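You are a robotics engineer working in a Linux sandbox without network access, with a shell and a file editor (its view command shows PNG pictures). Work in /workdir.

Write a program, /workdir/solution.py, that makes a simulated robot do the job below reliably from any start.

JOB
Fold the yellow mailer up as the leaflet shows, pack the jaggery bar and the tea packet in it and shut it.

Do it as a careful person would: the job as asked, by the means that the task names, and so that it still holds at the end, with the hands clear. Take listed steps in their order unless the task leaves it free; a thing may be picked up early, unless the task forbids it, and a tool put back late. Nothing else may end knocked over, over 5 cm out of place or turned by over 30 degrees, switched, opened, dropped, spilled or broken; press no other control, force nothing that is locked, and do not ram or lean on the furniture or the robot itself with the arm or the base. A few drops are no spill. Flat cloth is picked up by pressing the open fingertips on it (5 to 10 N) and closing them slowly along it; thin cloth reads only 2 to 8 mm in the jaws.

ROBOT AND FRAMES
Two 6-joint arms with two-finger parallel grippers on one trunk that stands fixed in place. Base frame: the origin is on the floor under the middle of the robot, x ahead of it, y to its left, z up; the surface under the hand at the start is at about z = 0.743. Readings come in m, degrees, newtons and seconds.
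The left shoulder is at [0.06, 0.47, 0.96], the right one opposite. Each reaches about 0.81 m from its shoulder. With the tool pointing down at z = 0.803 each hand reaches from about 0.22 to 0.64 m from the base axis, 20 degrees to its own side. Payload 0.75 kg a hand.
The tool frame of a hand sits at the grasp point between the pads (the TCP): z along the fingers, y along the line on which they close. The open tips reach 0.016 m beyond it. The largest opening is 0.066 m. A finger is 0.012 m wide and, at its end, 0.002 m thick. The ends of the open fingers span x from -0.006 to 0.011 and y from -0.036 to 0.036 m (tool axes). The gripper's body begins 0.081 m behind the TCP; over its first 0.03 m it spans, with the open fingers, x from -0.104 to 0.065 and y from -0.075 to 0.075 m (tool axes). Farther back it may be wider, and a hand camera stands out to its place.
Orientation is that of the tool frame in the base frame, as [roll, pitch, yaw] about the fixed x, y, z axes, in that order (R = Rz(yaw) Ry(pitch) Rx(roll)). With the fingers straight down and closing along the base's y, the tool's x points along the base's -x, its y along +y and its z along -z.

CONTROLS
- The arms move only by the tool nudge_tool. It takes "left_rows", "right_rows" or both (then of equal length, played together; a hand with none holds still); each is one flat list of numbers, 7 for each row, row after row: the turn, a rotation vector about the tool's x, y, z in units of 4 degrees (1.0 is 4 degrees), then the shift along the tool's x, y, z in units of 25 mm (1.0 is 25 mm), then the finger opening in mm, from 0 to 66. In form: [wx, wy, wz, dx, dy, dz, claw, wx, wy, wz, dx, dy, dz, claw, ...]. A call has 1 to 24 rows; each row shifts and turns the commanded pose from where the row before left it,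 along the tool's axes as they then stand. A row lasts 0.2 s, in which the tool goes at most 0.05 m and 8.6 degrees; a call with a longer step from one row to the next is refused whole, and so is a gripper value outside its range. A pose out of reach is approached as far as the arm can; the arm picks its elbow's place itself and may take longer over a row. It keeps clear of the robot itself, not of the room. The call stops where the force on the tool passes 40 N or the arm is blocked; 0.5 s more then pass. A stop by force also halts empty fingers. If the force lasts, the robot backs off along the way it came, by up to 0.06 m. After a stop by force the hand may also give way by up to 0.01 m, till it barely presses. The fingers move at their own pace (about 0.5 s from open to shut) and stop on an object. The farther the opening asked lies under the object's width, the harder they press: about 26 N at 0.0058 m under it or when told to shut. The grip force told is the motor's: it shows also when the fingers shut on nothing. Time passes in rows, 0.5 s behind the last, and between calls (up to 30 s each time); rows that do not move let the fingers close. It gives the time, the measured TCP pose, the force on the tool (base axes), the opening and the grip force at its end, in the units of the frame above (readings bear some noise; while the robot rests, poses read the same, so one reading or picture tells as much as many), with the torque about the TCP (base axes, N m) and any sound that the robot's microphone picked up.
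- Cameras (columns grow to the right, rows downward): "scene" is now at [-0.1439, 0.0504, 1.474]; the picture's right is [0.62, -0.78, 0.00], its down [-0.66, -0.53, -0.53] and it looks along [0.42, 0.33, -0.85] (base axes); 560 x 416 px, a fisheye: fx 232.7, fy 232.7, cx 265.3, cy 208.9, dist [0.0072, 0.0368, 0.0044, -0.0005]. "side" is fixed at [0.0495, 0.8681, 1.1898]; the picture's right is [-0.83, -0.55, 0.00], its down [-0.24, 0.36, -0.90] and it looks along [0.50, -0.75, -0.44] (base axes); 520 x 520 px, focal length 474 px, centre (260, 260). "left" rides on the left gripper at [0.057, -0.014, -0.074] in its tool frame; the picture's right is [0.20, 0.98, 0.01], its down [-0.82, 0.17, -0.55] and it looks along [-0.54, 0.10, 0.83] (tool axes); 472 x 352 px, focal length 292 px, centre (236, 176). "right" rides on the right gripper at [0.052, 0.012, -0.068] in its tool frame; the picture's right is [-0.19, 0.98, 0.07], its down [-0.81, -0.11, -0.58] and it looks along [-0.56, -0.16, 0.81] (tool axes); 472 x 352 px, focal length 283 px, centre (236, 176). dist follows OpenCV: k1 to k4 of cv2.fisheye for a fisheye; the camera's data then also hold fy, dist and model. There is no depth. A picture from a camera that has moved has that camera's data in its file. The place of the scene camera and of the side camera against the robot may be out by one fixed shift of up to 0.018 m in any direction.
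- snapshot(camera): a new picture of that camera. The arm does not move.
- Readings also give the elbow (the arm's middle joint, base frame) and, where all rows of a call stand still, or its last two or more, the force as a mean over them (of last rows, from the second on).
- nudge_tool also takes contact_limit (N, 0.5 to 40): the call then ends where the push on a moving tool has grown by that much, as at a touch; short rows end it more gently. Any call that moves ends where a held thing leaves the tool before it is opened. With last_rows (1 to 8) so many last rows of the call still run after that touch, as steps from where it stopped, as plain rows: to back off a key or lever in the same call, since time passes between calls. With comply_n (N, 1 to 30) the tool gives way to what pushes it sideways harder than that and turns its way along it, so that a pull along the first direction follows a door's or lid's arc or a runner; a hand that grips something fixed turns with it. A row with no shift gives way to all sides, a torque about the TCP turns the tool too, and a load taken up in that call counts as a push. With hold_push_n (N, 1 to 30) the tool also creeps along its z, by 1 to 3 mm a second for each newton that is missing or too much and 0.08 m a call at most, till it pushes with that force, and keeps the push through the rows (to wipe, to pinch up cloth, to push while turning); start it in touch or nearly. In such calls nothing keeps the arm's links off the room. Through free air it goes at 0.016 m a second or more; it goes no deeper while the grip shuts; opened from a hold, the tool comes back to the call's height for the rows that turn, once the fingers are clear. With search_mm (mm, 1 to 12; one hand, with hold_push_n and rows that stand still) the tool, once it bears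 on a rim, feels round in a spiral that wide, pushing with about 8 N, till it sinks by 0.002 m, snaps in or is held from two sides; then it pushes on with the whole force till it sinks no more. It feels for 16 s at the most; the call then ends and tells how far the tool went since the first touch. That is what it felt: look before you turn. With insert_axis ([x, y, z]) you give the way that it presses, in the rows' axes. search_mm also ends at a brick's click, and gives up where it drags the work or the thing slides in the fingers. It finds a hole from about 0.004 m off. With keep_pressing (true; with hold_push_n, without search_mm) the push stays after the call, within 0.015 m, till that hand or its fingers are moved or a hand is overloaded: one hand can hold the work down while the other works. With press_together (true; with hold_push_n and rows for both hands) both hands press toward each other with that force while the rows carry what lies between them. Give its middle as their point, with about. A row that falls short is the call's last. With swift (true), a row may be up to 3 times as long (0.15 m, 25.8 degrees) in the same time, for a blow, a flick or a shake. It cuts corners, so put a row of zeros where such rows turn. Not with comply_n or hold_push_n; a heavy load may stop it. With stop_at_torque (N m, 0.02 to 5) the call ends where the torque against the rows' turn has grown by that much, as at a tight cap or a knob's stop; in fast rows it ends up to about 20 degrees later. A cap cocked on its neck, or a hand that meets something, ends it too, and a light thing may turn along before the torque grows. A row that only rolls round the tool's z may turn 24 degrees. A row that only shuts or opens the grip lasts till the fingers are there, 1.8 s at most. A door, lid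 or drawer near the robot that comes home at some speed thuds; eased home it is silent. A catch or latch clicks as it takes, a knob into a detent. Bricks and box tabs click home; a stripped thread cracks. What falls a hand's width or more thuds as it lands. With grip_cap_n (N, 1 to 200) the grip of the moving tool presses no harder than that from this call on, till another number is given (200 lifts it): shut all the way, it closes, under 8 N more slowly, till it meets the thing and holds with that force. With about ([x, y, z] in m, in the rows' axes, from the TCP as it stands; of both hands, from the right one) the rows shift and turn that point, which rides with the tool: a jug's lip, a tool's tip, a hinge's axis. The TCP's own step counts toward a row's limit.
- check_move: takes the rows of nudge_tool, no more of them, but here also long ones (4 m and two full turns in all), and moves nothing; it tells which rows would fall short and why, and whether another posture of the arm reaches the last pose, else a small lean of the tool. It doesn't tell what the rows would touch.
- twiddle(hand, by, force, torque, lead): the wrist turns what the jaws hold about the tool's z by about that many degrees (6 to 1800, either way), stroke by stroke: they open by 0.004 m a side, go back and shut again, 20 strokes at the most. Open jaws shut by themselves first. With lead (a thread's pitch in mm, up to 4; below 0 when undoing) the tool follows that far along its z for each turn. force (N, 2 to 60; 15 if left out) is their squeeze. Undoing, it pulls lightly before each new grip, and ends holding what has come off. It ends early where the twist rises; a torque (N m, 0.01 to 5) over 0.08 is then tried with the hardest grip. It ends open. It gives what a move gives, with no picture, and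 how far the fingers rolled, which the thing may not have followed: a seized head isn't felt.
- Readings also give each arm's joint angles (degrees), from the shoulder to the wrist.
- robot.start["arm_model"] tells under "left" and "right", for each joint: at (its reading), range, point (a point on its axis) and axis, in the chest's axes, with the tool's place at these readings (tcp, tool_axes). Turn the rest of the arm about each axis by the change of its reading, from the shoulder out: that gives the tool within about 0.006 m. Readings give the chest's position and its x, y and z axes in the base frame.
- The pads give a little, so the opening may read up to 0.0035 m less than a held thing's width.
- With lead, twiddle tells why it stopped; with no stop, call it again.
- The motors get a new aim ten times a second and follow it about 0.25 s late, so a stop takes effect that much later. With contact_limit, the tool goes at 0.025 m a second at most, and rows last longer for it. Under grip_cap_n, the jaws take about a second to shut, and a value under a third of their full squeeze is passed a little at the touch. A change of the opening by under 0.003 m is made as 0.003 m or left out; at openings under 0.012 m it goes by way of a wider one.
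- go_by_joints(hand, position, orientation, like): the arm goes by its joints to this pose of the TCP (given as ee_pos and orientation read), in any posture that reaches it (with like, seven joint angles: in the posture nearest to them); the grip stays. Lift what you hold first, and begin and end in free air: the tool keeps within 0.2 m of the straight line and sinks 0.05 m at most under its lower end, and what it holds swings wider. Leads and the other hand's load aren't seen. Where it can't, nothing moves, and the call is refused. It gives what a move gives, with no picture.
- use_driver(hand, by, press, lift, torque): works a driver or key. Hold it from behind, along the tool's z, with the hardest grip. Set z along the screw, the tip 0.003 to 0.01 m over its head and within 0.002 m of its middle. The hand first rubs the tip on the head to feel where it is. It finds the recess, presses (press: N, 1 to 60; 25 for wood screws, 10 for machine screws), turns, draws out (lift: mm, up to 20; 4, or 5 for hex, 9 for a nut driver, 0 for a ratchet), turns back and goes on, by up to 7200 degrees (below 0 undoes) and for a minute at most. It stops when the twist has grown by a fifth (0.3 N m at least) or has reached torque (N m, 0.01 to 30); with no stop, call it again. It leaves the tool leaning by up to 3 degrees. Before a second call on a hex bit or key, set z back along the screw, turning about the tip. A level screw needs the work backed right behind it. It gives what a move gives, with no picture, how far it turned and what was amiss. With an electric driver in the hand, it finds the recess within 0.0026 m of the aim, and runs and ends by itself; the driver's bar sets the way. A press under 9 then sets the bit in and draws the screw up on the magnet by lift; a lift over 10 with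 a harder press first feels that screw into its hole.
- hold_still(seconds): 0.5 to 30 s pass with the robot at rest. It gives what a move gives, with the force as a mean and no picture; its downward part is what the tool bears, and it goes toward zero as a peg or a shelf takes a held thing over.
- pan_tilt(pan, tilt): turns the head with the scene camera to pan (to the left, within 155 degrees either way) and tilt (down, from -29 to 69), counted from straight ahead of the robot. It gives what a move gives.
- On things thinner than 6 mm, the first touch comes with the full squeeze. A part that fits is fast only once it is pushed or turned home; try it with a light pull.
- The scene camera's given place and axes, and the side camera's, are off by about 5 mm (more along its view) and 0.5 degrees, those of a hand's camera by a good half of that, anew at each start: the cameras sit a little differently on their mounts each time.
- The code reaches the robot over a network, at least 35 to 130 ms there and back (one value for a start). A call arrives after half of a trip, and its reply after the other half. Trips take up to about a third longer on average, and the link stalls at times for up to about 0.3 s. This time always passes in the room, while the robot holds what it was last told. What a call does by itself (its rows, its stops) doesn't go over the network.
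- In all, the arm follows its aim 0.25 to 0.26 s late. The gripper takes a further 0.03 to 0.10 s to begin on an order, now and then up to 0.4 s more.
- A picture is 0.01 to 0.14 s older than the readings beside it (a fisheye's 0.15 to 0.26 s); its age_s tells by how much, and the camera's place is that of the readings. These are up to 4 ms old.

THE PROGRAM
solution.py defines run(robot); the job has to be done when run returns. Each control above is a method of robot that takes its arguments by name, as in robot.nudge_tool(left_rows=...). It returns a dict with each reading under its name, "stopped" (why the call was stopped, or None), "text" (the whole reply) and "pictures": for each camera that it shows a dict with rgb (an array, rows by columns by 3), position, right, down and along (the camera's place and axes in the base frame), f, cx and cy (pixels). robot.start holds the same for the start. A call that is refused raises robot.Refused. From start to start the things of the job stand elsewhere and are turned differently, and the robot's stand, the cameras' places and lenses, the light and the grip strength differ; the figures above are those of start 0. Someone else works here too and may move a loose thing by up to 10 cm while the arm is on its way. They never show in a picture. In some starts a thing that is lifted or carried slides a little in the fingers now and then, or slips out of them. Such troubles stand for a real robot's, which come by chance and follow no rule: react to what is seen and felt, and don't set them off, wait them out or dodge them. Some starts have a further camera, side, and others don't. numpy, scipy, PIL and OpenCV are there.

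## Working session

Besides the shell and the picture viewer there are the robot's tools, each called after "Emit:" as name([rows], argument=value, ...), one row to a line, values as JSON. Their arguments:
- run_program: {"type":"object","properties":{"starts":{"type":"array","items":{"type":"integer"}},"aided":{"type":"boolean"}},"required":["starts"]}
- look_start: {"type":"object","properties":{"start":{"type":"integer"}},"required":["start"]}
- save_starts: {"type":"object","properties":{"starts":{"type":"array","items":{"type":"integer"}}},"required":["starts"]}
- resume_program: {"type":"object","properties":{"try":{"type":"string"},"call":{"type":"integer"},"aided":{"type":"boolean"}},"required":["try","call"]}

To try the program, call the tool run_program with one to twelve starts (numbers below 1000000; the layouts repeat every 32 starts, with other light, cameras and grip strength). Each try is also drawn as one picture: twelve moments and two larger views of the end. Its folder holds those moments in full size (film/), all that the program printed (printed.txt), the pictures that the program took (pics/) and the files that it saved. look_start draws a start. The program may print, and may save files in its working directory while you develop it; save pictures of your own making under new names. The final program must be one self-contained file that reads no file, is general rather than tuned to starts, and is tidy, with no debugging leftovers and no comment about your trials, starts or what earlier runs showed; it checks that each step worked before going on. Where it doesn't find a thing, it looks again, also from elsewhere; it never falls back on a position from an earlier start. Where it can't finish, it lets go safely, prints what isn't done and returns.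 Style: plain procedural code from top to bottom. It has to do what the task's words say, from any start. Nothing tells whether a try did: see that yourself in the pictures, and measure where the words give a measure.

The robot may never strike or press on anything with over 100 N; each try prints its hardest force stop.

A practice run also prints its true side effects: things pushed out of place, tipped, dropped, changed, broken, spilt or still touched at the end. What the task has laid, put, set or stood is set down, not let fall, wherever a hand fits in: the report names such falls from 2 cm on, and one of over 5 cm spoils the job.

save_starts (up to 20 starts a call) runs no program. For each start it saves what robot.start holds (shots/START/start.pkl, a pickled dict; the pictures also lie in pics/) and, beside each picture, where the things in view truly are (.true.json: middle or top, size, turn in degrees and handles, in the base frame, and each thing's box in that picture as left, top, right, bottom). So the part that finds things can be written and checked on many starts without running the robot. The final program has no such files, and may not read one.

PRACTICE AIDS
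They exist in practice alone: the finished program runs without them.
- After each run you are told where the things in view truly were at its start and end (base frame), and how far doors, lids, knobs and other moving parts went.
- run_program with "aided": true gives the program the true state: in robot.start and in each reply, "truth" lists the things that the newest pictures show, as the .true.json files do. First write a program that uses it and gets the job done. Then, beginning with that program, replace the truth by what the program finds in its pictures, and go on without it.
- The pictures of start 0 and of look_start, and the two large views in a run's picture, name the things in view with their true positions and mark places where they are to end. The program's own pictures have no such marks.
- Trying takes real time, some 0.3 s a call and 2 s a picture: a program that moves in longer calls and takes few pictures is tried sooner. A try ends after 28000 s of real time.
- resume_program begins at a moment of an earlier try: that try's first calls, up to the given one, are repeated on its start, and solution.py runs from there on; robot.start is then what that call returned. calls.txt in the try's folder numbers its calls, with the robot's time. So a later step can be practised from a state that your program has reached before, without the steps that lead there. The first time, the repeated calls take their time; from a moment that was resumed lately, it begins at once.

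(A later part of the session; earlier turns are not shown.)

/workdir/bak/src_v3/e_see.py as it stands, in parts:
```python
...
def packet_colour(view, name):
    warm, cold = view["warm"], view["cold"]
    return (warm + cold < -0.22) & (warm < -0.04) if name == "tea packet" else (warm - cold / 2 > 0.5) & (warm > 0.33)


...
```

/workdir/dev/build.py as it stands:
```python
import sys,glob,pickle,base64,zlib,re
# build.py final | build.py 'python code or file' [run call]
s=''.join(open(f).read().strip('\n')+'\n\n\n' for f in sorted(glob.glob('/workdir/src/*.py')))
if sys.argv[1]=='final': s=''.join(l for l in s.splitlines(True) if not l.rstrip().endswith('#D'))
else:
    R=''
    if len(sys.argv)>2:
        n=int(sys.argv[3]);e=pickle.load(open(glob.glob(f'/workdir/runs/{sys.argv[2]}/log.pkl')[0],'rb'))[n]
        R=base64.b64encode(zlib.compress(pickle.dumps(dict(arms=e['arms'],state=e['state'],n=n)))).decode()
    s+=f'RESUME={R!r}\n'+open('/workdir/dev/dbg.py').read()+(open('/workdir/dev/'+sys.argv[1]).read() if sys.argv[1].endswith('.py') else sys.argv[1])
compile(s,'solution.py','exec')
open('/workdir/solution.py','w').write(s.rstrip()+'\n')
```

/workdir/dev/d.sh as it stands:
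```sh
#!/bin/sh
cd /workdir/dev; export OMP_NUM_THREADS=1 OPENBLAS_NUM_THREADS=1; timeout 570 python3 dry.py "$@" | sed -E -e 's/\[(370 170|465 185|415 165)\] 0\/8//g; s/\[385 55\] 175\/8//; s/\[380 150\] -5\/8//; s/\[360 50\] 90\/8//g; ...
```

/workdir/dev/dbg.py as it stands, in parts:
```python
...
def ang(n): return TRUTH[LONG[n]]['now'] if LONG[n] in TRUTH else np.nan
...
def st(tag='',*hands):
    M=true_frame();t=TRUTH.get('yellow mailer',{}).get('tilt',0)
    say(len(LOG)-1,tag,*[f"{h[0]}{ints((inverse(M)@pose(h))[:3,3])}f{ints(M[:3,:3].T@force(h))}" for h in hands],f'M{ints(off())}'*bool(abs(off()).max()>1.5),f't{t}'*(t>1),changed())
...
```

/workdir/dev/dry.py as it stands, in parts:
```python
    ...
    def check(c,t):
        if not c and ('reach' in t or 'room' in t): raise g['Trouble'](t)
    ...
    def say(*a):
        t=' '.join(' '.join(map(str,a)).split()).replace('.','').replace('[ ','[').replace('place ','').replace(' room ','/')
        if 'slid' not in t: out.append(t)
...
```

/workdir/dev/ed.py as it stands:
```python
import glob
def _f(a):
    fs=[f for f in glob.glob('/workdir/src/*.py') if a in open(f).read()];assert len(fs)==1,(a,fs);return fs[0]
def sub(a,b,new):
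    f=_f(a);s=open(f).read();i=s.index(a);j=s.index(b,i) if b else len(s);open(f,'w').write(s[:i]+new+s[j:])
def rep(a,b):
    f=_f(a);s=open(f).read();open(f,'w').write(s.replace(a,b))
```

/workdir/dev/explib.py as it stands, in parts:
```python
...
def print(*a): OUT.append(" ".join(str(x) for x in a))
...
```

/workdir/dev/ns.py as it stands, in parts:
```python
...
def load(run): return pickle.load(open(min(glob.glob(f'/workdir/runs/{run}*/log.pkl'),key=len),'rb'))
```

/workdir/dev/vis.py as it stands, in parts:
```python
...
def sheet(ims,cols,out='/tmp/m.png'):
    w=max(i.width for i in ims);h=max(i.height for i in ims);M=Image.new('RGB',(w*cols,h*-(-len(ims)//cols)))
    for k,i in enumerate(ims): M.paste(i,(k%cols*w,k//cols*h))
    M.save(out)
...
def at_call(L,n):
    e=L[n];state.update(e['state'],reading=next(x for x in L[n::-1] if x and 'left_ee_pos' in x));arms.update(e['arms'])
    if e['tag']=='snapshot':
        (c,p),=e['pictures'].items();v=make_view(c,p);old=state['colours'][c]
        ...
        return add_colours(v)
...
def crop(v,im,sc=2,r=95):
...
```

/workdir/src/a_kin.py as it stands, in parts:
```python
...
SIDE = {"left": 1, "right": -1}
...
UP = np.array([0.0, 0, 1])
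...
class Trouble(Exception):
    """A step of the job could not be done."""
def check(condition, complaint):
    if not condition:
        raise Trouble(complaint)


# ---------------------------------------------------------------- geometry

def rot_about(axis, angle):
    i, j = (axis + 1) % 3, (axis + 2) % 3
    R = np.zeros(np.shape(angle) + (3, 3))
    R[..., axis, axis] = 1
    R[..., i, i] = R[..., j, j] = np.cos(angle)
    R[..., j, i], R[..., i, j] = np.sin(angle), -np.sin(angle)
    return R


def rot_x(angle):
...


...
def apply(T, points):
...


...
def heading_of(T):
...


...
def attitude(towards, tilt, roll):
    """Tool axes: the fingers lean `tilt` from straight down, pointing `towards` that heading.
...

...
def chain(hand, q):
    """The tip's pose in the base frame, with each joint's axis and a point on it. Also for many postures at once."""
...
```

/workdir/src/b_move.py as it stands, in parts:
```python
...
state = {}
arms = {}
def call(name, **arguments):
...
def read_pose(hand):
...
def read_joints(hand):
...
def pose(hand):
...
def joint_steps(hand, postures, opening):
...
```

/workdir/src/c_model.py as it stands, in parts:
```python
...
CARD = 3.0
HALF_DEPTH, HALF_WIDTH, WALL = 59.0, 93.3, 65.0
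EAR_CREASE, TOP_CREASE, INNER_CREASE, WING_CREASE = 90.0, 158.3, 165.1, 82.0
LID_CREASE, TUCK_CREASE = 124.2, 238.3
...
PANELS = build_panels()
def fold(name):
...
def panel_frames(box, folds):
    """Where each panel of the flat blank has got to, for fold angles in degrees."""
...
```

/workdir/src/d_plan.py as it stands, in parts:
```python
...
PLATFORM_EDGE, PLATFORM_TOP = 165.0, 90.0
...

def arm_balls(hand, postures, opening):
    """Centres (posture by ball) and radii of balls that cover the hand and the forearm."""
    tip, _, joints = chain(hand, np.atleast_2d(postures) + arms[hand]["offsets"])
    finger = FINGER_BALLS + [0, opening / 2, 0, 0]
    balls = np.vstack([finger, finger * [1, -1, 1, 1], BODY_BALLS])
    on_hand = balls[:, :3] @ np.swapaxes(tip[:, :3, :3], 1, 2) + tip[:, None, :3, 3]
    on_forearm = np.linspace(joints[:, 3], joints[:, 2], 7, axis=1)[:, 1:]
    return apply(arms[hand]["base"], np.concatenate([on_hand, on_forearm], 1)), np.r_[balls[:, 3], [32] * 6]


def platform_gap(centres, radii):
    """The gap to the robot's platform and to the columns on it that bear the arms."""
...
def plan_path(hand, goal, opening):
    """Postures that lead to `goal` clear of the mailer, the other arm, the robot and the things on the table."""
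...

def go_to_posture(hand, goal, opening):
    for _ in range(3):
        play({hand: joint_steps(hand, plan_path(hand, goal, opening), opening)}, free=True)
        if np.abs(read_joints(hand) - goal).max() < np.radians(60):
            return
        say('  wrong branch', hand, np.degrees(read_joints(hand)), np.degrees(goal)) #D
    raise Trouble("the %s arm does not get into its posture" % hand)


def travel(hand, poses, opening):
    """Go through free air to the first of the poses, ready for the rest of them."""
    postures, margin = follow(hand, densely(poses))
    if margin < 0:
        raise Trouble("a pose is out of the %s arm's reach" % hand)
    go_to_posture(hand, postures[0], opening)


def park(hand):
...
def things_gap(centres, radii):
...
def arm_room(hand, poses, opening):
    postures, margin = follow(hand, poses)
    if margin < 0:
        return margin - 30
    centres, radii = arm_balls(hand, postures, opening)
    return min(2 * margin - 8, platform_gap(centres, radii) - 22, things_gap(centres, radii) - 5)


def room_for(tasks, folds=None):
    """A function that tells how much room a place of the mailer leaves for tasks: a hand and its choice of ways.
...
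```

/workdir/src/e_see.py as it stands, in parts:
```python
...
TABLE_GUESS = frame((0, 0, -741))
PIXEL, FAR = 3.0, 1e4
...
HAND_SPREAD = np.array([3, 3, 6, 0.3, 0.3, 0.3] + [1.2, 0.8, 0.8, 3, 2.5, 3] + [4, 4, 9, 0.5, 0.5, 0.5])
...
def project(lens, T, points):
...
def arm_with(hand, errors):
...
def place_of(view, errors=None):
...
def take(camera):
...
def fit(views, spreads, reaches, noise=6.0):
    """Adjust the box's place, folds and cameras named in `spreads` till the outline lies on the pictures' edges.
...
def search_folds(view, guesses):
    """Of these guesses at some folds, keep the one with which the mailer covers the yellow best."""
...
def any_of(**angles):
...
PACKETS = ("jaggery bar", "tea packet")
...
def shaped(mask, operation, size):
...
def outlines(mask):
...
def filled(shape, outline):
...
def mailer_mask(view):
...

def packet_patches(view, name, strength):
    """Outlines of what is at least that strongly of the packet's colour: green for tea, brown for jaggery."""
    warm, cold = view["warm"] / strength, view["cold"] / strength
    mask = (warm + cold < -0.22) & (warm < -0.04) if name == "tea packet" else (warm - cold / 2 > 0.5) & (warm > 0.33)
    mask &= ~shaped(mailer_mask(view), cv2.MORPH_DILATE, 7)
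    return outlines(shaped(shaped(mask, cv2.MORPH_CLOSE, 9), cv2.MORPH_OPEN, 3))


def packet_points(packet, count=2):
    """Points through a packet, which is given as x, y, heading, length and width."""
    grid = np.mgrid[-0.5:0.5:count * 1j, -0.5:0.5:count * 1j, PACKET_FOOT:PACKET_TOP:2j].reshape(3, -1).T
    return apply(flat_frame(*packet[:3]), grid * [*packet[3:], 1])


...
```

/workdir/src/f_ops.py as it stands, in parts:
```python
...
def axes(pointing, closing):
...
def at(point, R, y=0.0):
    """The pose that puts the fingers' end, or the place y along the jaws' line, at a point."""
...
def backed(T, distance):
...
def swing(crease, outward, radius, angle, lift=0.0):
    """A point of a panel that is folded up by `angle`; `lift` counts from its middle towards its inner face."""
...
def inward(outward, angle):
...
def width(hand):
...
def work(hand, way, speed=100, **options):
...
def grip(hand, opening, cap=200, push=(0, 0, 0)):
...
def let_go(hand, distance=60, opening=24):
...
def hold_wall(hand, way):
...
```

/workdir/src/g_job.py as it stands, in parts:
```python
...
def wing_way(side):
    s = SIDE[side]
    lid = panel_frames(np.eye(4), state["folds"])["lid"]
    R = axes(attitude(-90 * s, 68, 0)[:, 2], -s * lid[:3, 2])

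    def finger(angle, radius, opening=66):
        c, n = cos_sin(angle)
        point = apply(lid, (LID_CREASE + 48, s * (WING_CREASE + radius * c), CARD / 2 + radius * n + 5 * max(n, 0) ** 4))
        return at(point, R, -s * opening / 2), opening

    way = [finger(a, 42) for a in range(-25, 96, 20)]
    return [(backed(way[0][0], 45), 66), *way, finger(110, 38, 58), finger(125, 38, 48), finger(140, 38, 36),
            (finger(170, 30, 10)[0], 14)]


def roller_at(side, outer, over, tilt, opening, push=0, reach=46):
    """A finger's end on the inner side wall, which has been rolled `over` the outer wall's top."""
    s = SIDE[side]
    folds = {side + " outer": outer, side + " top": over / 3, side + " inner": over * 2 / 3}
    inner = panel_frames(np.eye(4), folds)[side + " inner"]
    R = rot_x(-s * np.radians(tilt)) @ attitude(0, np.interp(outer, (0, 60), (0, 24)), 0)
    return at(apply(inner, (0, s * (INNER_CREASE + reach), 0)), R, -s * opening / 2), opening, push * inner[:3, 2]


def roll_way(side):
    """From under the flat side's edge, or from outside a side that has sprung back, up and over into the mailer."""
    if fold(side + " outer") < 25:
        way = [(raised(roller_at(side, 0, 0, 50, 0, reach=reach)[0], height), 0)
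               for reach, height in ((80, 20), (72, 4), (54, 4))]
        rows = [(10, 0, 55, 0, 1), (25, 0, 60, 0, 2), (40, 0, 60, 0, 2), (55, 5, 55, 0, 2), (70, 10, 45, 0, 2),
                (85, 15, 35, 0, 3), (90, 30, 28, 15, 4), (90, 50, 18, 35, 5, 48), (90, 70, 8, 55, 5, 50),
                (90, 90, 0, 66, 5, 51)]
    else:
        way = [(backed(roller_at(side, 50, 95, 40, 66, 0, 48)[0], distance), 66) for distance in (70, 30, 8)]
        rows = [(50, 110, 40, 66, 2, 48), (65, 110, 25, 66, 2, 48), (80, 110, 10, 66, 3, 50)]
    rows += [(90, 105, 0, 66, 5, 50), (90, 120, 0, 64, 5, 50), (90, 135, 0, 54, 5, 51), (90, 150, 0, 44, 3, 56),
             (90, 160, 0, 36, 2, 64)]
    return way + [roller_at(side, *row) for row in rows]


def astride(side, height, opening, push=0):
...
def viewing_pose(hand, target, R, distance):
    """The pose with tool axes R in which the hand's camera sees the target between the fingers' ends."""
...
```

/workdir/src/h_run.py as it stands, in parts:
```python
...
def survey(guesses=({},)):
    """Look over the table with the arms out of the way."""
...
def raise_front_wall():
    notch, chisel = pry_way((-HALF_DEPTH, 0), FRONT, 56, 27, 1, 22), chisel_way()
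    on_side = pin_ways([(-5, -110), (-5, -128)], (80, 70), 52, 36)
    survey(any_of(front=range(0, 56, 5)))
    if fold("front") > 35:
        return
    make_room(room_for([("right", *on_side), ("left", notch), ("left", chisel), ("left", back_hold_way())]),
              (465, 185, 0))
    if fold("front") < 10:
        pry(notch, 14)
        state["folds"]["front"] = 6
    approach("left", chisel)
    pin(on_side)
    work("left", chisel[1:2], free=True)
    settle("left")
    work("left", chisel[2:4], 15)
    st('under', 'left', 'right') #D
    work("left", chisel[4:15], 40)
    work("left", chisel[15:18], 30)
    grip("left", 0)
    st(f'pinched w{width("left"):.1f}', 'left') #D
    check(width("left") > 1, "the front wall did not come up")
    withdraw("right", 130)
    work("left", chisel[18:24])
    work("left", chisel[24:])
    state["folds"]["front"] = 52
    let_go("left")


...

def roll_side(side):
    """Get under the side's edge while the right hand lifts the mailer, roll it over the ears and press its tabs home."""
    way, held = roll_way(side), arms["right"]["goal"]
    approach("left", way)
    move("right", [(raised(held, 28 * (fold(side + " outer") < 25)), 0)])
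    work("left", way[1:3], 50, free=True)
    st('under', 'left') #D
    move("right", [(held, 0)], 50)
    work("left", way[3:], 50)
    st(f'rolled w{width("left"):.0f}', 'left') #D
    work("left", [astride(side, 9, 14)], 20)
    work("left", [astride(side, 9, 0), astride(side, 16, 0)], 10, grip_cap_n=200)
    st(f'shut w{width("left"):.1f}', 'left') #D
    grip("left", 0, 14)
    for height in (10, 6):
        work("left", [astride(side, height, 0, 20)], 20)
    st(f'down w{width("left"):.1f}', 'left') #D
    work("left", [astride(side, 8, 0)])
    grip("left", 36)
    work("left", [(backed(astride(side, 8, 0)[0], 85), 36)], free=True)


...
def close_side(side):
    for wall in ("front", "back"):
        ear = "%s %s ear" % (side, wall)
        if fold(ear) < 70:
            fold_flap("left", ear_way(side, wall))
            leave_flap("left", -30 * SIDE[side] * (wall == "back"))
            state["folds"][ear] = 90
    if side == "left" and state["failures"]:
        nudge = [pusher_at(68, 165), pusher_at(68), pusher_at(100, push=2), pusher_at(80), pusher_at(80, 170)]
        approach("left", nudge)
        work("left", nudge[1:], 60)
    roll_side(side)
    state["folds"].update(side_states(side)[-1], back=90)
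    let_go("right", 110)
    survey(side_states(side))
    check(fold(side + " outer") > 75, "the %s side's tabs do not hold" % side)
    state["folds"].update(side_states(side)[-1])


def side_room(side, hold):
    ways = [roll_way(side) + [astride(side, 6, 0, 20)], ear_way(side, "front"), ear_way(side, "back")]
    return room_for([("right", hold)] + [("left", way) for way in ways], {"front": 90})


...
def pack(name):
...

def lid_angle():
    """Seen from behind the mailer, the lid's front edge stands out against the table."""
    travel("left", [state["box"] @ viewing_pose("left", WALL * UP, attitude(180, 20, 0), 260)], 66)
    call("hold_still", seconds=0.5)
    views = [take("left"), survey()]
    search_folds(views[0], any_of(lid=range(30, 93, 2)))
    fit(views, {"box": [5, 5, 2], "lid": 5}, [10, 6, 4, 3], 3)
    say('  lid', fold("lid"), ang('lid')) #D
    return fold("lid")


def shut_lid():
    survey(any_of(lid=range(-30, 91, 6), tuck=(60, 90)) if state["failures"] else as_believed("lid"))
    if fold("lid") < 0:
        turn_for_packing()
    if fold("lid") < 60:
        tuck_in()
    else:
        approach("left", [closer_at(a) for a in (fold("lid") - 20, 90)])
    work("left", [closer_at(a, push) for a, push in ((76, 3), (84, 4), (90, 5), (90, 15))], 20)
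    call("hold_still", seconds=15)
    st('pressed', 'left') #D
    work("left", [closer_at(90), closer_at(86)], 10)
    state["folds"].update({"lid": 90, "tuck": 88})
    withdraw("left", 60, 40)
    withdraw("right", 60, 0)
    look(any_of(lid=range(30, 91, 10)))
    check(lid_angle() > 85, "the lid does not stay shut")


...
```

```bash
cd /workdir/dev; python3 - <<'E'
from vis import *
import pickle,glob
for d in sorted(glob.glob('/workdir/runs/06[0-2]*')):
    L=pickle.load(open(d+'/log.pkl','rb'))
    for i,e in enumerate(L):
        if e and ("robot's body" in e['text']):
            at_call(L,i)
            l=[l for l in e['text'].split('\n') if 'body' in l][0]
            h='right' if l.startswith('right') else 'left'
            c,r=arm_balls(h,read_joints(h),0)
            g=np.linalg.norm(np.maximum(c[0][:,[0,2]]-[PLATFORM_EDGE,PLATFORM_TOP],0),axis=-1)-r
            print(d[-12:],i,h,pose(h)[:3,3].round(),platform_gap(c,r).round(),g.argmin(),c[0][g.argmin()].round(),read_pose(h)[:3,3].round(), np.degrees(read_joints(h)).round())
            keep=dict(arms[h]);arms[h].update(arm_with(h,0*HAND_SPREAD));c,r=arm_balls(h,read_joints(h),0);print('   nominal',platform_gap(c,r).round())
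E
```

```text
s/061_start0 208 left [317. 197.  33.] 13.0 10 [203. 206.  77.] [310. 185. 777.] [  66.   22.  137. -100.   33.   56.]
   nominal 7.0
s/061_start0 241 left [316. 199.  33.] 12.0 10 [202. 208.  77.] [310. 187. 776.] [  66.   21.  137. -101.   33.   56.]
   nominal 7.0
s/061_start8 211 left [313. 216.  33.] 12.0 10 [202. 243.  76.] [308. 212. 778.] [  61.   18.  145. -120.   30.   67.]
   nominal 8.0
/062_start10 84 right [265.  12.   7.] 29.0 14 [213.  32. 116.] [260.  16. 737.] [68. 46. 80. -3. 48.  1.]
   nominal 15.0
/062_start10 97 right [267.  17.   4.] 29.0 14 [214.  36. 113.] [262.  21. 733.] [68. 47. 79. -3. 48.  1.]
   nominal 16.0
```

```bash
cd /workdir/dev; python3 - <<'E'
from ed import *
rep('''def arm_balls(hand, postures, opening):
    """Centres (posture by ball) and radii of balls that cover the hand and the forearm."""
    tip, _, joints = chain(hand, np.atleast_2d(postures) + arms[hand]["offsets"])
''','''def arm_balls(hand, postures, opening, as_read=False):
    """Centres (posture by ball) and radii of balls that cover the hand and the forearm."""
    arm = dict(base=TABLE_GUESS, offsets=0) if as_read else arms[hand]
    tip, _, joints = chain(hand, np.atleast_2d(postures) + arm["offsets"])
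''')
rep('''    return apply(arms[hand]["base"], np.concatenate([on_hand''','''    return apply(arm["base"], np.concatenate([on_hand''')
rep('''    centres, radii = arm_balls(hand, postures, opening)
    return min(2 * margin - 8, platform_gap(centres, radii) - 22, things_gap(centres, radii) - 5)
''','''    balls, as_read = arm_balls(hand, postures, opening), arm_balls(hand, postures, opening, as_read=True)
    return min(2 * margin - 8, platform_gap(*as_read) - 19, platform_gap(*balls) - 12, things_gap(*balls) - 5)
''')
sub('def go_to_posture','def travel','''def go_to_posture(hand, goal, opening):
    """Where the wrist passes through straight, the arm may fall short or flip it; then the way is planned anew."""
    for _ in range(4):
        steps = joint_steps(hand, plan_path(hand, goal, opening), opening)
        fell_short = cut_short("out of reach", play, {hand: steps}, free=True)
        if not fell_short and np.abs(read_joints(hand) - goal).max() < np.radians(60):
            return
        say('  wrong branch', fell_short, hand, np.degrees(read_joints(hand)), np.degrees(goal)) #D
    raise Trouble("the %s arm does not get into its posture" % hand)


''')
rep('''        raise Trouble(complaint)

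''','''        raise Trouble(complaint)


def cut_short(reason, action, *arguments, **options):
    """Do something, and tell whether it ended early for that reason. Any other trouble is passed on."""
    try:
        action(*arguments, **options)
    except Trouble as trouble:
        check(reason in str(trouble), str(trouble))
        return True
    return False

''')
rep('''def roller_at(''','''def unbend_way():
    """The jaws take the left wing, stand the back wall upright by it, and bend it out of the side wall's way."""
    def on_wing(back, angle):
        wing = panel_frames(np.eye(4), {"back": back, "left wing": angle})["left wing"]
        R = axes(wing[:3, :3] @ (-0.37, -0.93, 0), -wing[:3, 2])
        return at(apply(wing, (LID_CREASE + 55, WING_CREASE + 22, CARD / 2)), R)

    bending = [(on_wing(*angles), 0) for angles in ((92, 0), (92, -28), (91, -4))]
    return [(backed(on_wing(86, 8), 55), 50), (on_wing(86, 8), 50), *bending]


def leaner_at(side, angle, tilt, push=0):
    """The outer finger's end on the outer side wall, with the other finger over the inner wall."""
    s = SIDE[side]
    R = rot_x(-s * np.radians(tilt)) @ attitude(0, 24, 0)
    return at(swing((0, s * HALF_WIDTH), (0, s), 55, angle, -CARD / 2), R, s * 28), 56, push * inward((0, s), angle)


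def roller_at(''')
sub('''                (90, 90, 0, 66, 5, 51)]''','''    return way + [roller_at''','''                (90, 90, 0, 66, 5, 51), (90, 105, 0, 66, 5, 50), (90, 120, 0, 64, 5, 50)]
    else:
        way = [(backed(leaner_at(side, 30, 65)[0], distance), 56) for distance in (50, 25, 0)]
        way += [leaner_at(side, angle, tilt, 2) for angle, tilt in ((50, 60), (70, 40), (90, 20), (90, 5))]
        rows = [(90, 120, 0, 56, 5, 50)]
    rows += [(90, 135, 0, 54, 5, 51), (90, 150, 0, 44, 3, 56), (90, 160, 0, 36, 2, 64)]
''')
sub('''    work("left", [astride(side, 9, 14)], 20)''','''    grip("left", 36)''','''    squeeze([astride(side, 9, 14)], 20)
    squeeze([astride(side, 9, 0), astride(side, 16, 0)], 10, grip_cap_n=200)
    st(f'shut w{width("left"):.1f}', 'left') #D
    squeeze([astride(side, 16, 0)], 20, grip_cap_n=14)
    for height in (10, 6):
        squeeze([astride(side, height, 0, 20)], 20)
    st(f'down w{width("left"):.1f}', 'left') #D
    squeeze([astride(side, 8, 0)], 100)
''')
rep('''def roll_side(side):''','''def squeeze(way, speed, **options):
    """Card that gives way in the left hand's jaws can pass for a thing that has dropped out; then go on."""
    for _ in range(3):
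        if not cut_short("left the tool", work, "left", way, speed, **options):
            return
        say('  gave way') #D


def roll_side(side):''')
sub('''    if side == "left" and state["failures"]:''','''    roll_side(side)
''','''    if side == "left":
        hold_wall("left", unbend_way())
        let_go("left", 60, 40)
        state["folds"].update({"back": 90, "left wing": 0})
''')
rep('for a in range(-25, 96, 20)]','for a in range(-30, 96, 25)]')
rep('FRONT, 56, 27, 1, 22)','FRONT, 56, 27, 1, 20)')
sub('def lid_angle','def shut_lid','''def lid_angle():
    """Seen from behind the mailer, the lid's front edge stands out against the table."""
    above = survey()
    travel("left", [state["box"] @ viewing_pose("left", WALL * UP, attitude(180, 20, 0), 260)], 66)
    call("hold_still", seconds=0.5)
    behind = take("left")
    state["folds"]["lid"] = 90
    search_folds(behind, any_of(lid=range(30, 93, 2)))
    fit([behind, above], {"box": [5, 5, 2], "lid": 5}, [10, 6, 4, 3], 3)
    say('  lid', fold("lid"), ang('lid')) #D
    park("left")
    return fold("lid")


''')
E
cd ..; dev/d.sh 0 8 9 10 2>/dev/null
```

```text
0: |1 [335 180] 0/8 |2 [455 255] -2/6 |3 [355 180] -7/8 |4 [375 120] 175/5 |5 |6 [360 80] 104/8 grasp 17 6 grasp 10 6 |7 [360 80] 104/8 lid 90 None t680 cpu19
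8: |1 [325 240] 12/7 |2 [465 260] -9/5 |3 [360 230] -5/7 |4 [375 120] 175/5 |5 |6 [315 65] 97/8 grasp 0 7 grasp 0 7 |7 [315 65] 97/8 lid 90 None t682 cpu28
9: |1 [335 235] 12/8 |2 [465 260] -12/6 tight 5 |3 [365 220] -5/8 |4 [385 110] 177/7 |5 |6 [360 80] 90/8 grasp 10 6 grasp 10 6 |7 [360 80] 90/8 lid 90 None t667 cpu27
 raise_front_wall:1594 ljump -25; raise_front_wall:1595 ljump -25
10: |1 [445 125] 35/8 tight 3 tight 3 |2 [480 170] 0/8 |3 [475 165] 0/8 |4 [400 110] 175/4 |5 [395 135] -5/8 |6 [375 80] 92/5 grasp 16 6 grasp 10 6 |7 [375 80] 92/5 lid 90 None t696 cpu14
 pack:1789 plat 12; pack:1790 plat 12
```

```bash
cd /workdir/dev; python3 - <<'E'
from ed import *
rep('''    return room_for([("right", hold)] + [("left", way) for way in ways], {"front": 90})''','''    ways += [unbend_way()] * (side == "left")
    return room_for([("right", hold)] + [("left", way) for way in ways], {"front": 90})''')
E
python3 - <<'E'
from vis import *
import pickle,glob
ims=[]
for d in ['061_start3','061_start9','062_start28','062_start6']:
    L=pickle.load(open('/workdir/runs/'+d+'/log.pkl','rb'))
    for left in (1,0):
        i=next(i for i,e in enumerate(L) if e and e['tag']=='snapshot' and 'scene' in e['pictures'] and len(e['state']['packets'])==left)
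        v=at_call(L,i)
        im=Image.fromarray((np.clip(v['rgb']/255,0,1)**.7*255).astype('u1')).resize((900,600),Image.BICUBIC)
        ims.append(crop(v,im,2,65))
sheet(ims,4)
E
```

```text
(no output)
```

View /tmp/m.png

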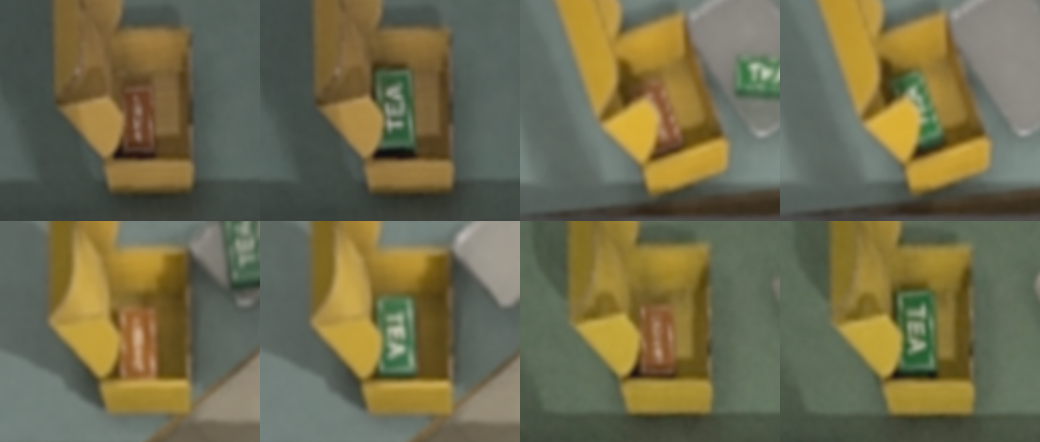

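```bash
cd /workdir/dev; python3 - <<'E'
from ed import *
sub('def packet_patches','def packet_points','''def packet_colour(view, name, strength):
    """What is at least that strongly of the packet's colour: green for tea, brown for jaggery."""
    warm, cold = view["warm"] / strength, view["cold"] / strength
    if name == "tea packet":
        return (warm + cold < -0.22) & (warm < -0.04)
    return (warm - cold / 2 > 0.5) & (warm > 0.33)


def packet_patches(view, name, strength):
    mask = packet_colour(view, name, strength) & ~shaped(mailer_mask(view), cv2.MORPH_DILATE, 7)
    return outlines(shaped(shaped(mask, cv2.MORPH_CLOSE, 9), cv2.MORPH_OPEN, 3))


def area_inside(view, name):
    """How much of the packet shows through the mailer's mouth in the view from above."""
    corners = apply(state["box"], PANELS["floor"][3] + WALL * UP)
    mouth = filled(view["shape"], project(view["lens"], place_of(view), corners))
    shown = packet_colour(view, name, 1) & (view["yellow"] < 0.5) & mouth
    return shaped(shown, cv2.MORPH_OPEN, 3).sum() * PIXEL ** 2


''')
E
python3 - <<'E'
from vis import *
import pickle,glob
for d in sorted(glob.glob('/workdir/runs/06[0-2]*')):
    L=pickle.load(open(d+'/log.pkl','rb'));o=[]
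    for left in (2,1,0):
        i=next((i for i,e in enumerate(L) if e and e['tag']=='snapshot' and 'scene' in e['pictures'] and len(e['state']['packets'])==left and e['state']['step']>=6 and heading_of(e['state']['box'])>50),None)
        if i:
            v=at_call(L,i);o.append([int(area_inside(v,n)) for n in PACKETS])
    if o: print(d[-11:],o)
E
```

```text
060_start24 [[90, 0], [1656, 0], [0, 3231]]
/061_start2 [[0, 0], [3384, 0], [72, 3798]]
/061_start3 [[0, 0], [4698, 0], [72, 3564]]
061_start31 [[0, 0], [4581, 0], [90, 4779]]
/061_start9 [[396, 0], [3582, 0], [0, 2673]]
/062_start1 [[0, 0], [4671, 0], [45, 5301]]
062_start28 [[45, 0], [5427, 0], [0, 4581]]
/062_start4 [[0, 0], [126, 0], [0, 4482]]
/062_start6 [[0, 0], [5670, 0], [0, 4806]]
/062_start7 [[0, 0], [4797, 0], [45, 3087]]
```

```bash
cd /workdir/dev; python3 - <<'E'
from vis import *
import pickle,glob
for d in sorted(glob.glob('/workdir/runs/06[0-2]*')):
    L=pickle.load(open(d+'/log.pkl','rb'));o=[]
    for left in (2,1):
        i=next((i for i,e in enumerate(L) if e and e['tag']=='snapshot' and 'scene' in e['pictures'] and len(e['state']['packets'])==left and e['state']['step']>=6 and heading_of(e['state']['box'])>50),None)
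        if i:
            v=at_call(L,i);h=np.degrees(np.arctan2(v['warm'],-v['cold'])-state['colours']['scene'][2])
            P=PANELS['floor'][3]*[.9,.9,1]+WALL*UP if left==2 else np.array([(0,-30,22),(30,-30,22),(30,20,22),(0,20,22)])
            m=filled(v['shape'],project(v['lens'],place_of(v),apply(state['box'],P)))
            o+=[np.percentile(h[m],[10,50,90,98]).round(),np.median(v['warm'][m]).round(2),np.median(v['cold'][m]).round(2)]
    if o: print(d[-11:],round(np.degrees(state['colours']['scene'][2])),*o)
E
```

```text
060_start24 29 [-5. 13. 86. 94.] 0.36 -0.4 [ 5. 12. 21. 26.] 0.52 -0.61
/061_start2 24 [-5. -1.  2.  4.] 0.57 -1.38 [ 9. 16. 31. 34.] 0.64 -0.77
/061_start3 36 [-4. -1.  3.  5.] 0.54 -0.78 [12. 21. 34. 36.] 0.78 -0.53
061_start31 15 [-3. -1.  2.  5.] 0.41 -1.74 [13. 22. 39. 44.] 0.6 -0.82
/061_start9 22 [-5. -1.  3.  9.] 0.5 -1.33 [-4. 19. 29. 32.] 0.51 -0.67
/062_start1 17 [-5. -2.  1.  7.] 0.41 -1.5 [10. 18. 34. 39.] 0.65 -0.95
062_start28 22 [-5. -2.  1.  3.] 0.48 -1.37 [15. 21. 31. 33.] 0.68 -0.74
/062_start4 28 [-5. -1.  3.  9.] 0.46 -0.88 [-8. -1. 13. 17.] 0.59 -1.16
/062_start6 27 [-8. -3.  1.  3.] 0.47 -1.07 [23. 33. 47. 54.] 0.72 -0.42
/062_start7 19 [-6. -4.  1. 10.] 0.45 -1.74 [20. 34. 43. 50.] 0.67 -0.53
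```

```bash
cd /workdir/dev; python3 - <<'E'
from ed import *
rep('''        survey()
        pack(name)
''','''        view = survey()
        if state["packets"][name] is not None or area_inside(view, name) < 900:
            pack(name)
        state["packets"].pop(name, None)
''')
E
cd ..; python3 dev/build.py 'MAXFAIL=3'
```

```text
(no output)
```

Emit:
run_program(starts=[128,136,138,139,140,141,142,143,144,145], aided=true)

```text
start 128: the program ran to its end; ended at 934 s after 469 calls; force stops 0; side effects: tea mailer lid is still touched; tea mailer left dust is still touched; picture: runs/063_start128/film.png
truly, at the start (base frame, m): yellow mailer middle [0.395, 0.279, 0.744], turned -81.0 degrees; jaggery bar middle [0.553, -0.054, 0.756], turned -116.0 degrees; yellow mailer inside top [0.399, 0.28, 0.746], turned -81.0 degrees; tea packet middle [0.472, -0.056, 0.757], turned -105.0 degrees; yellow mailer front wall middle [0.305, 0.266, 0.744], turned to 0.0 degrees (shut 90.0, open 0.0); yellow mailer left front ear middle [0.289, 0.381, 0.744], turned to -0.0 degrees (shut 90.0, open 0.0); yellow mailer left outer wall middle [0.376, 0.404, 0.744], turned to -0.0 degrees (shut 90.0, open 0.0); yellow mailer right front ear middle [0.323, 0.151, 0.744], turned to -0.0 degrees (shut 90.0, open 0.0); yellow mailer back wall middle [0.486, 0.293, 0.744], turned to -0.0 degrees (shut 90.0, open 0.0); yellow mailer right outer wall middle [0.414, 0.155, 0.744], turned to -0.0 degrees (shut 90.0, open 0.0); yellow mailer left wall top middle [0.371, 0.439, 0.744], turned to 0.0 degrees (shut 90.0, open 0.0); yellow mailer left back ear middle [0.467, 0.408, 0.744], turned to 0.0 degrees (shut 90.0, open 0.0); yellow mailer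 right wall top middle [0.419, 0.119, 0.744], turned to 0.0 degrees (shut 90.0, open 0.0); yellow mailer right back ear middle [0.502, 0.178, 0.744], turned to 0.0 degrees (shut 90.0, open 0.0); yellow mailer left inner wall middle [0.366, 0.474, 0.744], turned to 0.0 degrees (shut 90.0, open 0.0); yellow mailer right inner wall middle [0.425, 0.084, 0.744], turned to 0.0 degrees (shut 90.0, open 0.0)
truly, at the end (base frame, m): yellow mailer middle [0.391, 0.122, 0.755], turned -81.0 degrees; jaggery bar middle [0.555, -0.057, 0.756], turned -114.0 degrees; yellow mailer inside top [0.395, 0.123, 0.756], turned -81.0 degrees; tea packet middle [0.474, -0.062, 0.757], turned -103.0 degrees; yellow mailer left lid wing middle [0.465, 0.199, 0.865], turned to 172.0 degrees (shut 90.0, open 0.0); yellow mailer lid middle [0.478, 0.143, 0.867], turned to -17.0 degrees (shut 90.0, open 0.0); yellow mailer left wall top middle [0.382, 0.215, 0.815], turned to 79.7 degrees (shut 90.0, open 0.0); yellow mailer left back ear middle [0.412, 0.218, 0.778], turned to 89.5 degrees (shut 90.0, open 0.0); yellow mailer front wall middle [0.335, 0.115, 0.792], turned to 89.0 degrees (shut 90.0, open 0.0); yellow mailer tuck flap middle [0.482, 0.147, 0.942], turned to 60.4 degrees (shut 90.0, open 0.0); yellow mailer right front ear middle [0.376, 0.03, 0.794], turned to 89.5 degrees (shut 90.0, open 0.0); yellow mailer right wall top middle [0.411, 0.038, 0.825], turned to 80.4 degrees (shut 90.0, open 0.0); yellow mailer back wall middle [0.452, 0.134, 0.782], turned to 88.7 degrees (shut 90.0, open 0.0); yellow mailer left inner wall middle [0.38, 0.209, 0.784], turned to 99.5 degrees (shut 90.0, open 0.0); yellow mailer left outer wall middle [0.378, 0.216, 0.782], turned to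 89.7 degrees (shut 90.0, open 0.0); yellow mailer right inner wall middle [0.408, 0.039, 0.793], turned to 98.9 degrees (shut 90.0, open 0.0)
truly, parts that move: yellow mailer front wall turns from 90 (shut) to 0 (open) degrees: 0 at the start, 0 to 102.8 on the way, 89 at the end; yellow mailer left front ear turns from 90 (shut) to 0 (open) degrees: -0 at the start, -0 to 172 on the way, 89.5 at the end; yellow mailer left outer wall turns from 90 (shut) to 0 (open) degrees: -0 at the start, -0 to 90.4 on the way, 89.7 at the end; yellow mailer right front ear turns from 90 (shut) to 0 (open) degrees: -0 at the start, -0 to 172 on the way, 89.5 at the end; yellow mailer back wall turns from 90 (shut) to 0 (open) degrees: -0 at the start, -0 to 151.8 on the way, 88.7 at the end; yellow mailer right outer wall turns from 90 (shut) to 0 (open) degrees: -0 at the start, -0 to 90.4 on the way, 89.6 at the end; yellow mailer left wall top turns from 90 (shut) to 0 (open) degrees: 0 at the start, 0 to 97.9 on the way, 79.7 at the end; yellow mailer left back ear turns from 90 (shut) to 0 (open) degrees: 0 at the start, -39.1 to 172 on the way, 89.5 at the end
Trouble in folding the lid's flaps: a flap did not fold
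Trouble in folding the lid's flaps: a pose is out of the right arm's reach

start 136: the program ran to its end; ended at 965 s after 489 calls; force stops 3, the hardest at 47 N; side effects: tea mailer lid is still touched; picture: runs/063_start136/film.png
truly, at the start (base frame, m): yellow mailer middle [0.33, 0.269, 0.748], turned -104.0 degrees; jaggery bar middle [0.389, -0.107, 0.761], turned -75.0 degrees; yellow mailer inside top [0.334, 0.268, 0.75], turned -104.0 degrees; tea packet middle [0.455, -0.055, 0.761], turned 128.0 degrees; yellow mailer left back ear middle [0.446, 0.359, 0.748], turned to 0.0 degrees (shut 90.0, open 0.0); yellow mailer left wall top middle [0.37, 0.426, 0.748], turned to 0.0 degrees (shut 90.0, open 0.0); yellow mailer left outer wall middle [0.361, 0.391, 0.748], turned to -0.0 degrees (shut 90.0, open 0.0); yellow mailer left inner wall middle [0.379, 0.46, 0.748], turned to 0.0 degrees (shut 90.0, open 0.0); yellow mailer left lid wing middle [0.533, 0.326, 0.748], turned to 0.0 degrees (shut 90.0, open 0.0); yellow mailer back wall middle [0.419, 0.246, 0.748], turned to -0.0 degrees (shut 90.0, open 0.0); yellow mailer left front ear middle [0.272, 0.404, 0.748], turned to -0.0 degrees (shut 90.0, open 0.0); yellow mailer lid middle [0.506, 0.224, 0.748], turned to -0.0 degrees (shut 90.0, open 0.0); yellow mailer front wall middle [0.242, 0.292, 0.748], turned to 0.0 degrees (shut 90.0, open 0.0); yellow mailer tuck flap middle [0.589, 0.202, 0.748], turned to -0.0 degrees (shut 90.0, open 0.0); yellow mailer right back ear middle [0.388, 0.134, 0.748], turned to 0.0 degrees (shut 90.0, open 0.0); napkin middle [0.591, -0.335, 0.77], its own corners [[0.592, -0.316, 0.747], [0.58, -0.435, 0.755], [0.617, -0.451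, 0.747], [0.668, -0.219, 0.747]], 30% lying open
truly, at the end (base frame, m): yellow mailer middle [0.309, 0.056, 0.748], turned -8.0 degrees; jaggery bar middle [0.313, 0.074, 0.76], turned -7.0 degrees; yellow mailer inside top [0.31, 0.06, 0.75], turned -8.0 degrees; tea packet middle [0.312, 0.075, 0.779], turned 173.0 degrees; yellow mailer lid middle [0.312, 0.08, 0.86], turned to 34.3 degrees (shut 90.0, open 0.0); yellow mailer tuck flap middle [0.304, 0.019, 0.902], turned to 64.2 degrees (shut 90.0, open 0.0); yellow mailer left lid wing middle [0.234, 0.071, 0.847], turned to 103.2 degrees (shut 90.0, open 0.0); yellow mailer right lid wing middle [0.387, 0.05, 0.847], turned to 99.9 degrees (shut 90.0, open 0.0); yellow mailer front wall middle [0.301, -0.003, 0.781], turned to 89.4 degrees (shut 90.0, open 0.0); yellow mailer back wall middle [0.317, 0.114, 0.781], turned to 91.2 degrees (shut 90.0, open 0.0); yellow mailer right wall top middle [0.399, 0.044, 0.814], turned to 79.9 degrees (shut 90.0, open 0.0); yellow mailer left wall top middle [0.22, 0.068, 0.814], turned to 79.9 degrees (shut 90.0, open 0.0); yellow mailer right inner wall middle [0.395, 0.044, 0.783], turned to 99.4 degrees (shut 90.0, open 0.0); yellow mailer left inner wall middle [0.224, 0.067, 0.783], turned to 99.3 degrees (shut 90.0, open 0.0); yellow mailer right back ear middle [0.403, 0.075, 0.779], turned to 89.5 degrees (shut 90.0, open 0.0); yellow mailer left back ear middle [0.224, 0.1, 0.779], turned to 89.5 degrees (shut 90.0, open 0.0)
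truly, parts that move: yellow mailer left back ear turns from 90 (shut) to 0 (open) degrees: 0 at the start, -38.7 to 172 on the way, 89.5 at the end; yellow mailer left wall top turns from 90 (shut) to 0 (open) degrees: 0 at the start, 0 to 97.6 on the way, 79.9 at the end; yellow mailer left outer wall turns from 90 (shut) to 0 (open) degrees: -0 at the start, -0 to 90.4 on the way, 89.7 at the end; yellow mailer left inner wall turns from 90 (shut) to 0 (open) degrees: 0 at the start, -0.1 to 110 on the way, 99.3 at the end; yellow mailer left lid wing turns from 90 (shut) to 0 (open) degrees: 0 at the start, -9.2 to 172 on the way, 103.2 at the end; yellow mailer back wall turns from 90 (shut) to 0 (open) degrees: -0 at the start, -0 to 151.7 on the way, 91.2 at the end; yellow mailer left front ear turns from 90 (shut) to 0 (open) degrees: -0 at the start, -0 to 172 on the way, 89.5 at the end; yellow mailer lid turns from 90 (shut) to 0 (open) degrees: -0 at the start, -44.6 to 41.6 on the way, 34.3 at the end
Trouble in shutting the lid: stopped in row 1 (left hand): the force on the tool passed its limit at 45 N (the readings are from after the stop); the commanded pose is now the measured one
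Trouble in shutting the lid: stopped in row 2 (left hand): the force on the tool passed its limit at 47 N (the readings are from after the stop); the commanded pose is now the measured one

start 138: the program ran to its end; ended at 1070 s after 553 calls; force stops 0; side effects: none; picture: runs/063_start138/film.png
truly, at the start (base frame, m): yellow mailer middle [0.293, 0.203, 0.732], turned -103.0 degrees; jaggery bar middle [0.335, -0.203, 0.744], turned -10.0 degrees; yellow mailer inside top [0.297, 0.202, 0.733], turned -103.0 degrees; tea packet middle [0.353, -0.107, 0.745], turned 38.0 degrees; parcel tray middle [0.344, -0.155, 0.736], turned -11.0 degrees; yellow mailer right inner wall middle [0.248, 0.011, 0.732], turned to 0.0 degrees (shut 90.0, open 0.0); yellow mailer right back ear middle [0.355, 0.069, 0.732], turned to 0.0 degrees (shut 90.0, open 0.0); yellow mailer right wall top middle [0.256, 0.045, 0.732], turned to 0.0 degrees (shut 90.0, open 0.0); yellow mailer right lid wing middle [0.446, 0.058, 0.732], turned to 0.0 degrees (shut 90.0, open 0.0); yellow mailer right outer wall middle [0.265, 0.08, 0.732], turned to -0.0 degrees (shut 90.0, open 0.0); yellow mailer left back ear middle [0.407, 0.296, 0.732], turned to 0.0 degrees (shut 90.0, open 0.0); yellow mailer left wall top middle [0.33, 0.36, 0.732], turned to 0.0 degrees (shut 90.0, open 0.0); yellow mailer left outer wall middle [0.322, 0.326, 0.732], turned to -0.0 degrees (shut 90.0, open 0.0); yellow mailer left inner wall middle [0.338, 0.395, 0.732], turned to 0.0 degrees (shut 90.0, open 0.0); yellow mailer left lid wing middle [0.495, 0.265, 0.732], turned to 0.0 degrees (shut 90.0, open 0.0); yellow mailer back wall middle [0.382, 0.182, 0.732], turned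 to -0.0 degrees (shut 90.0, open 0.0)
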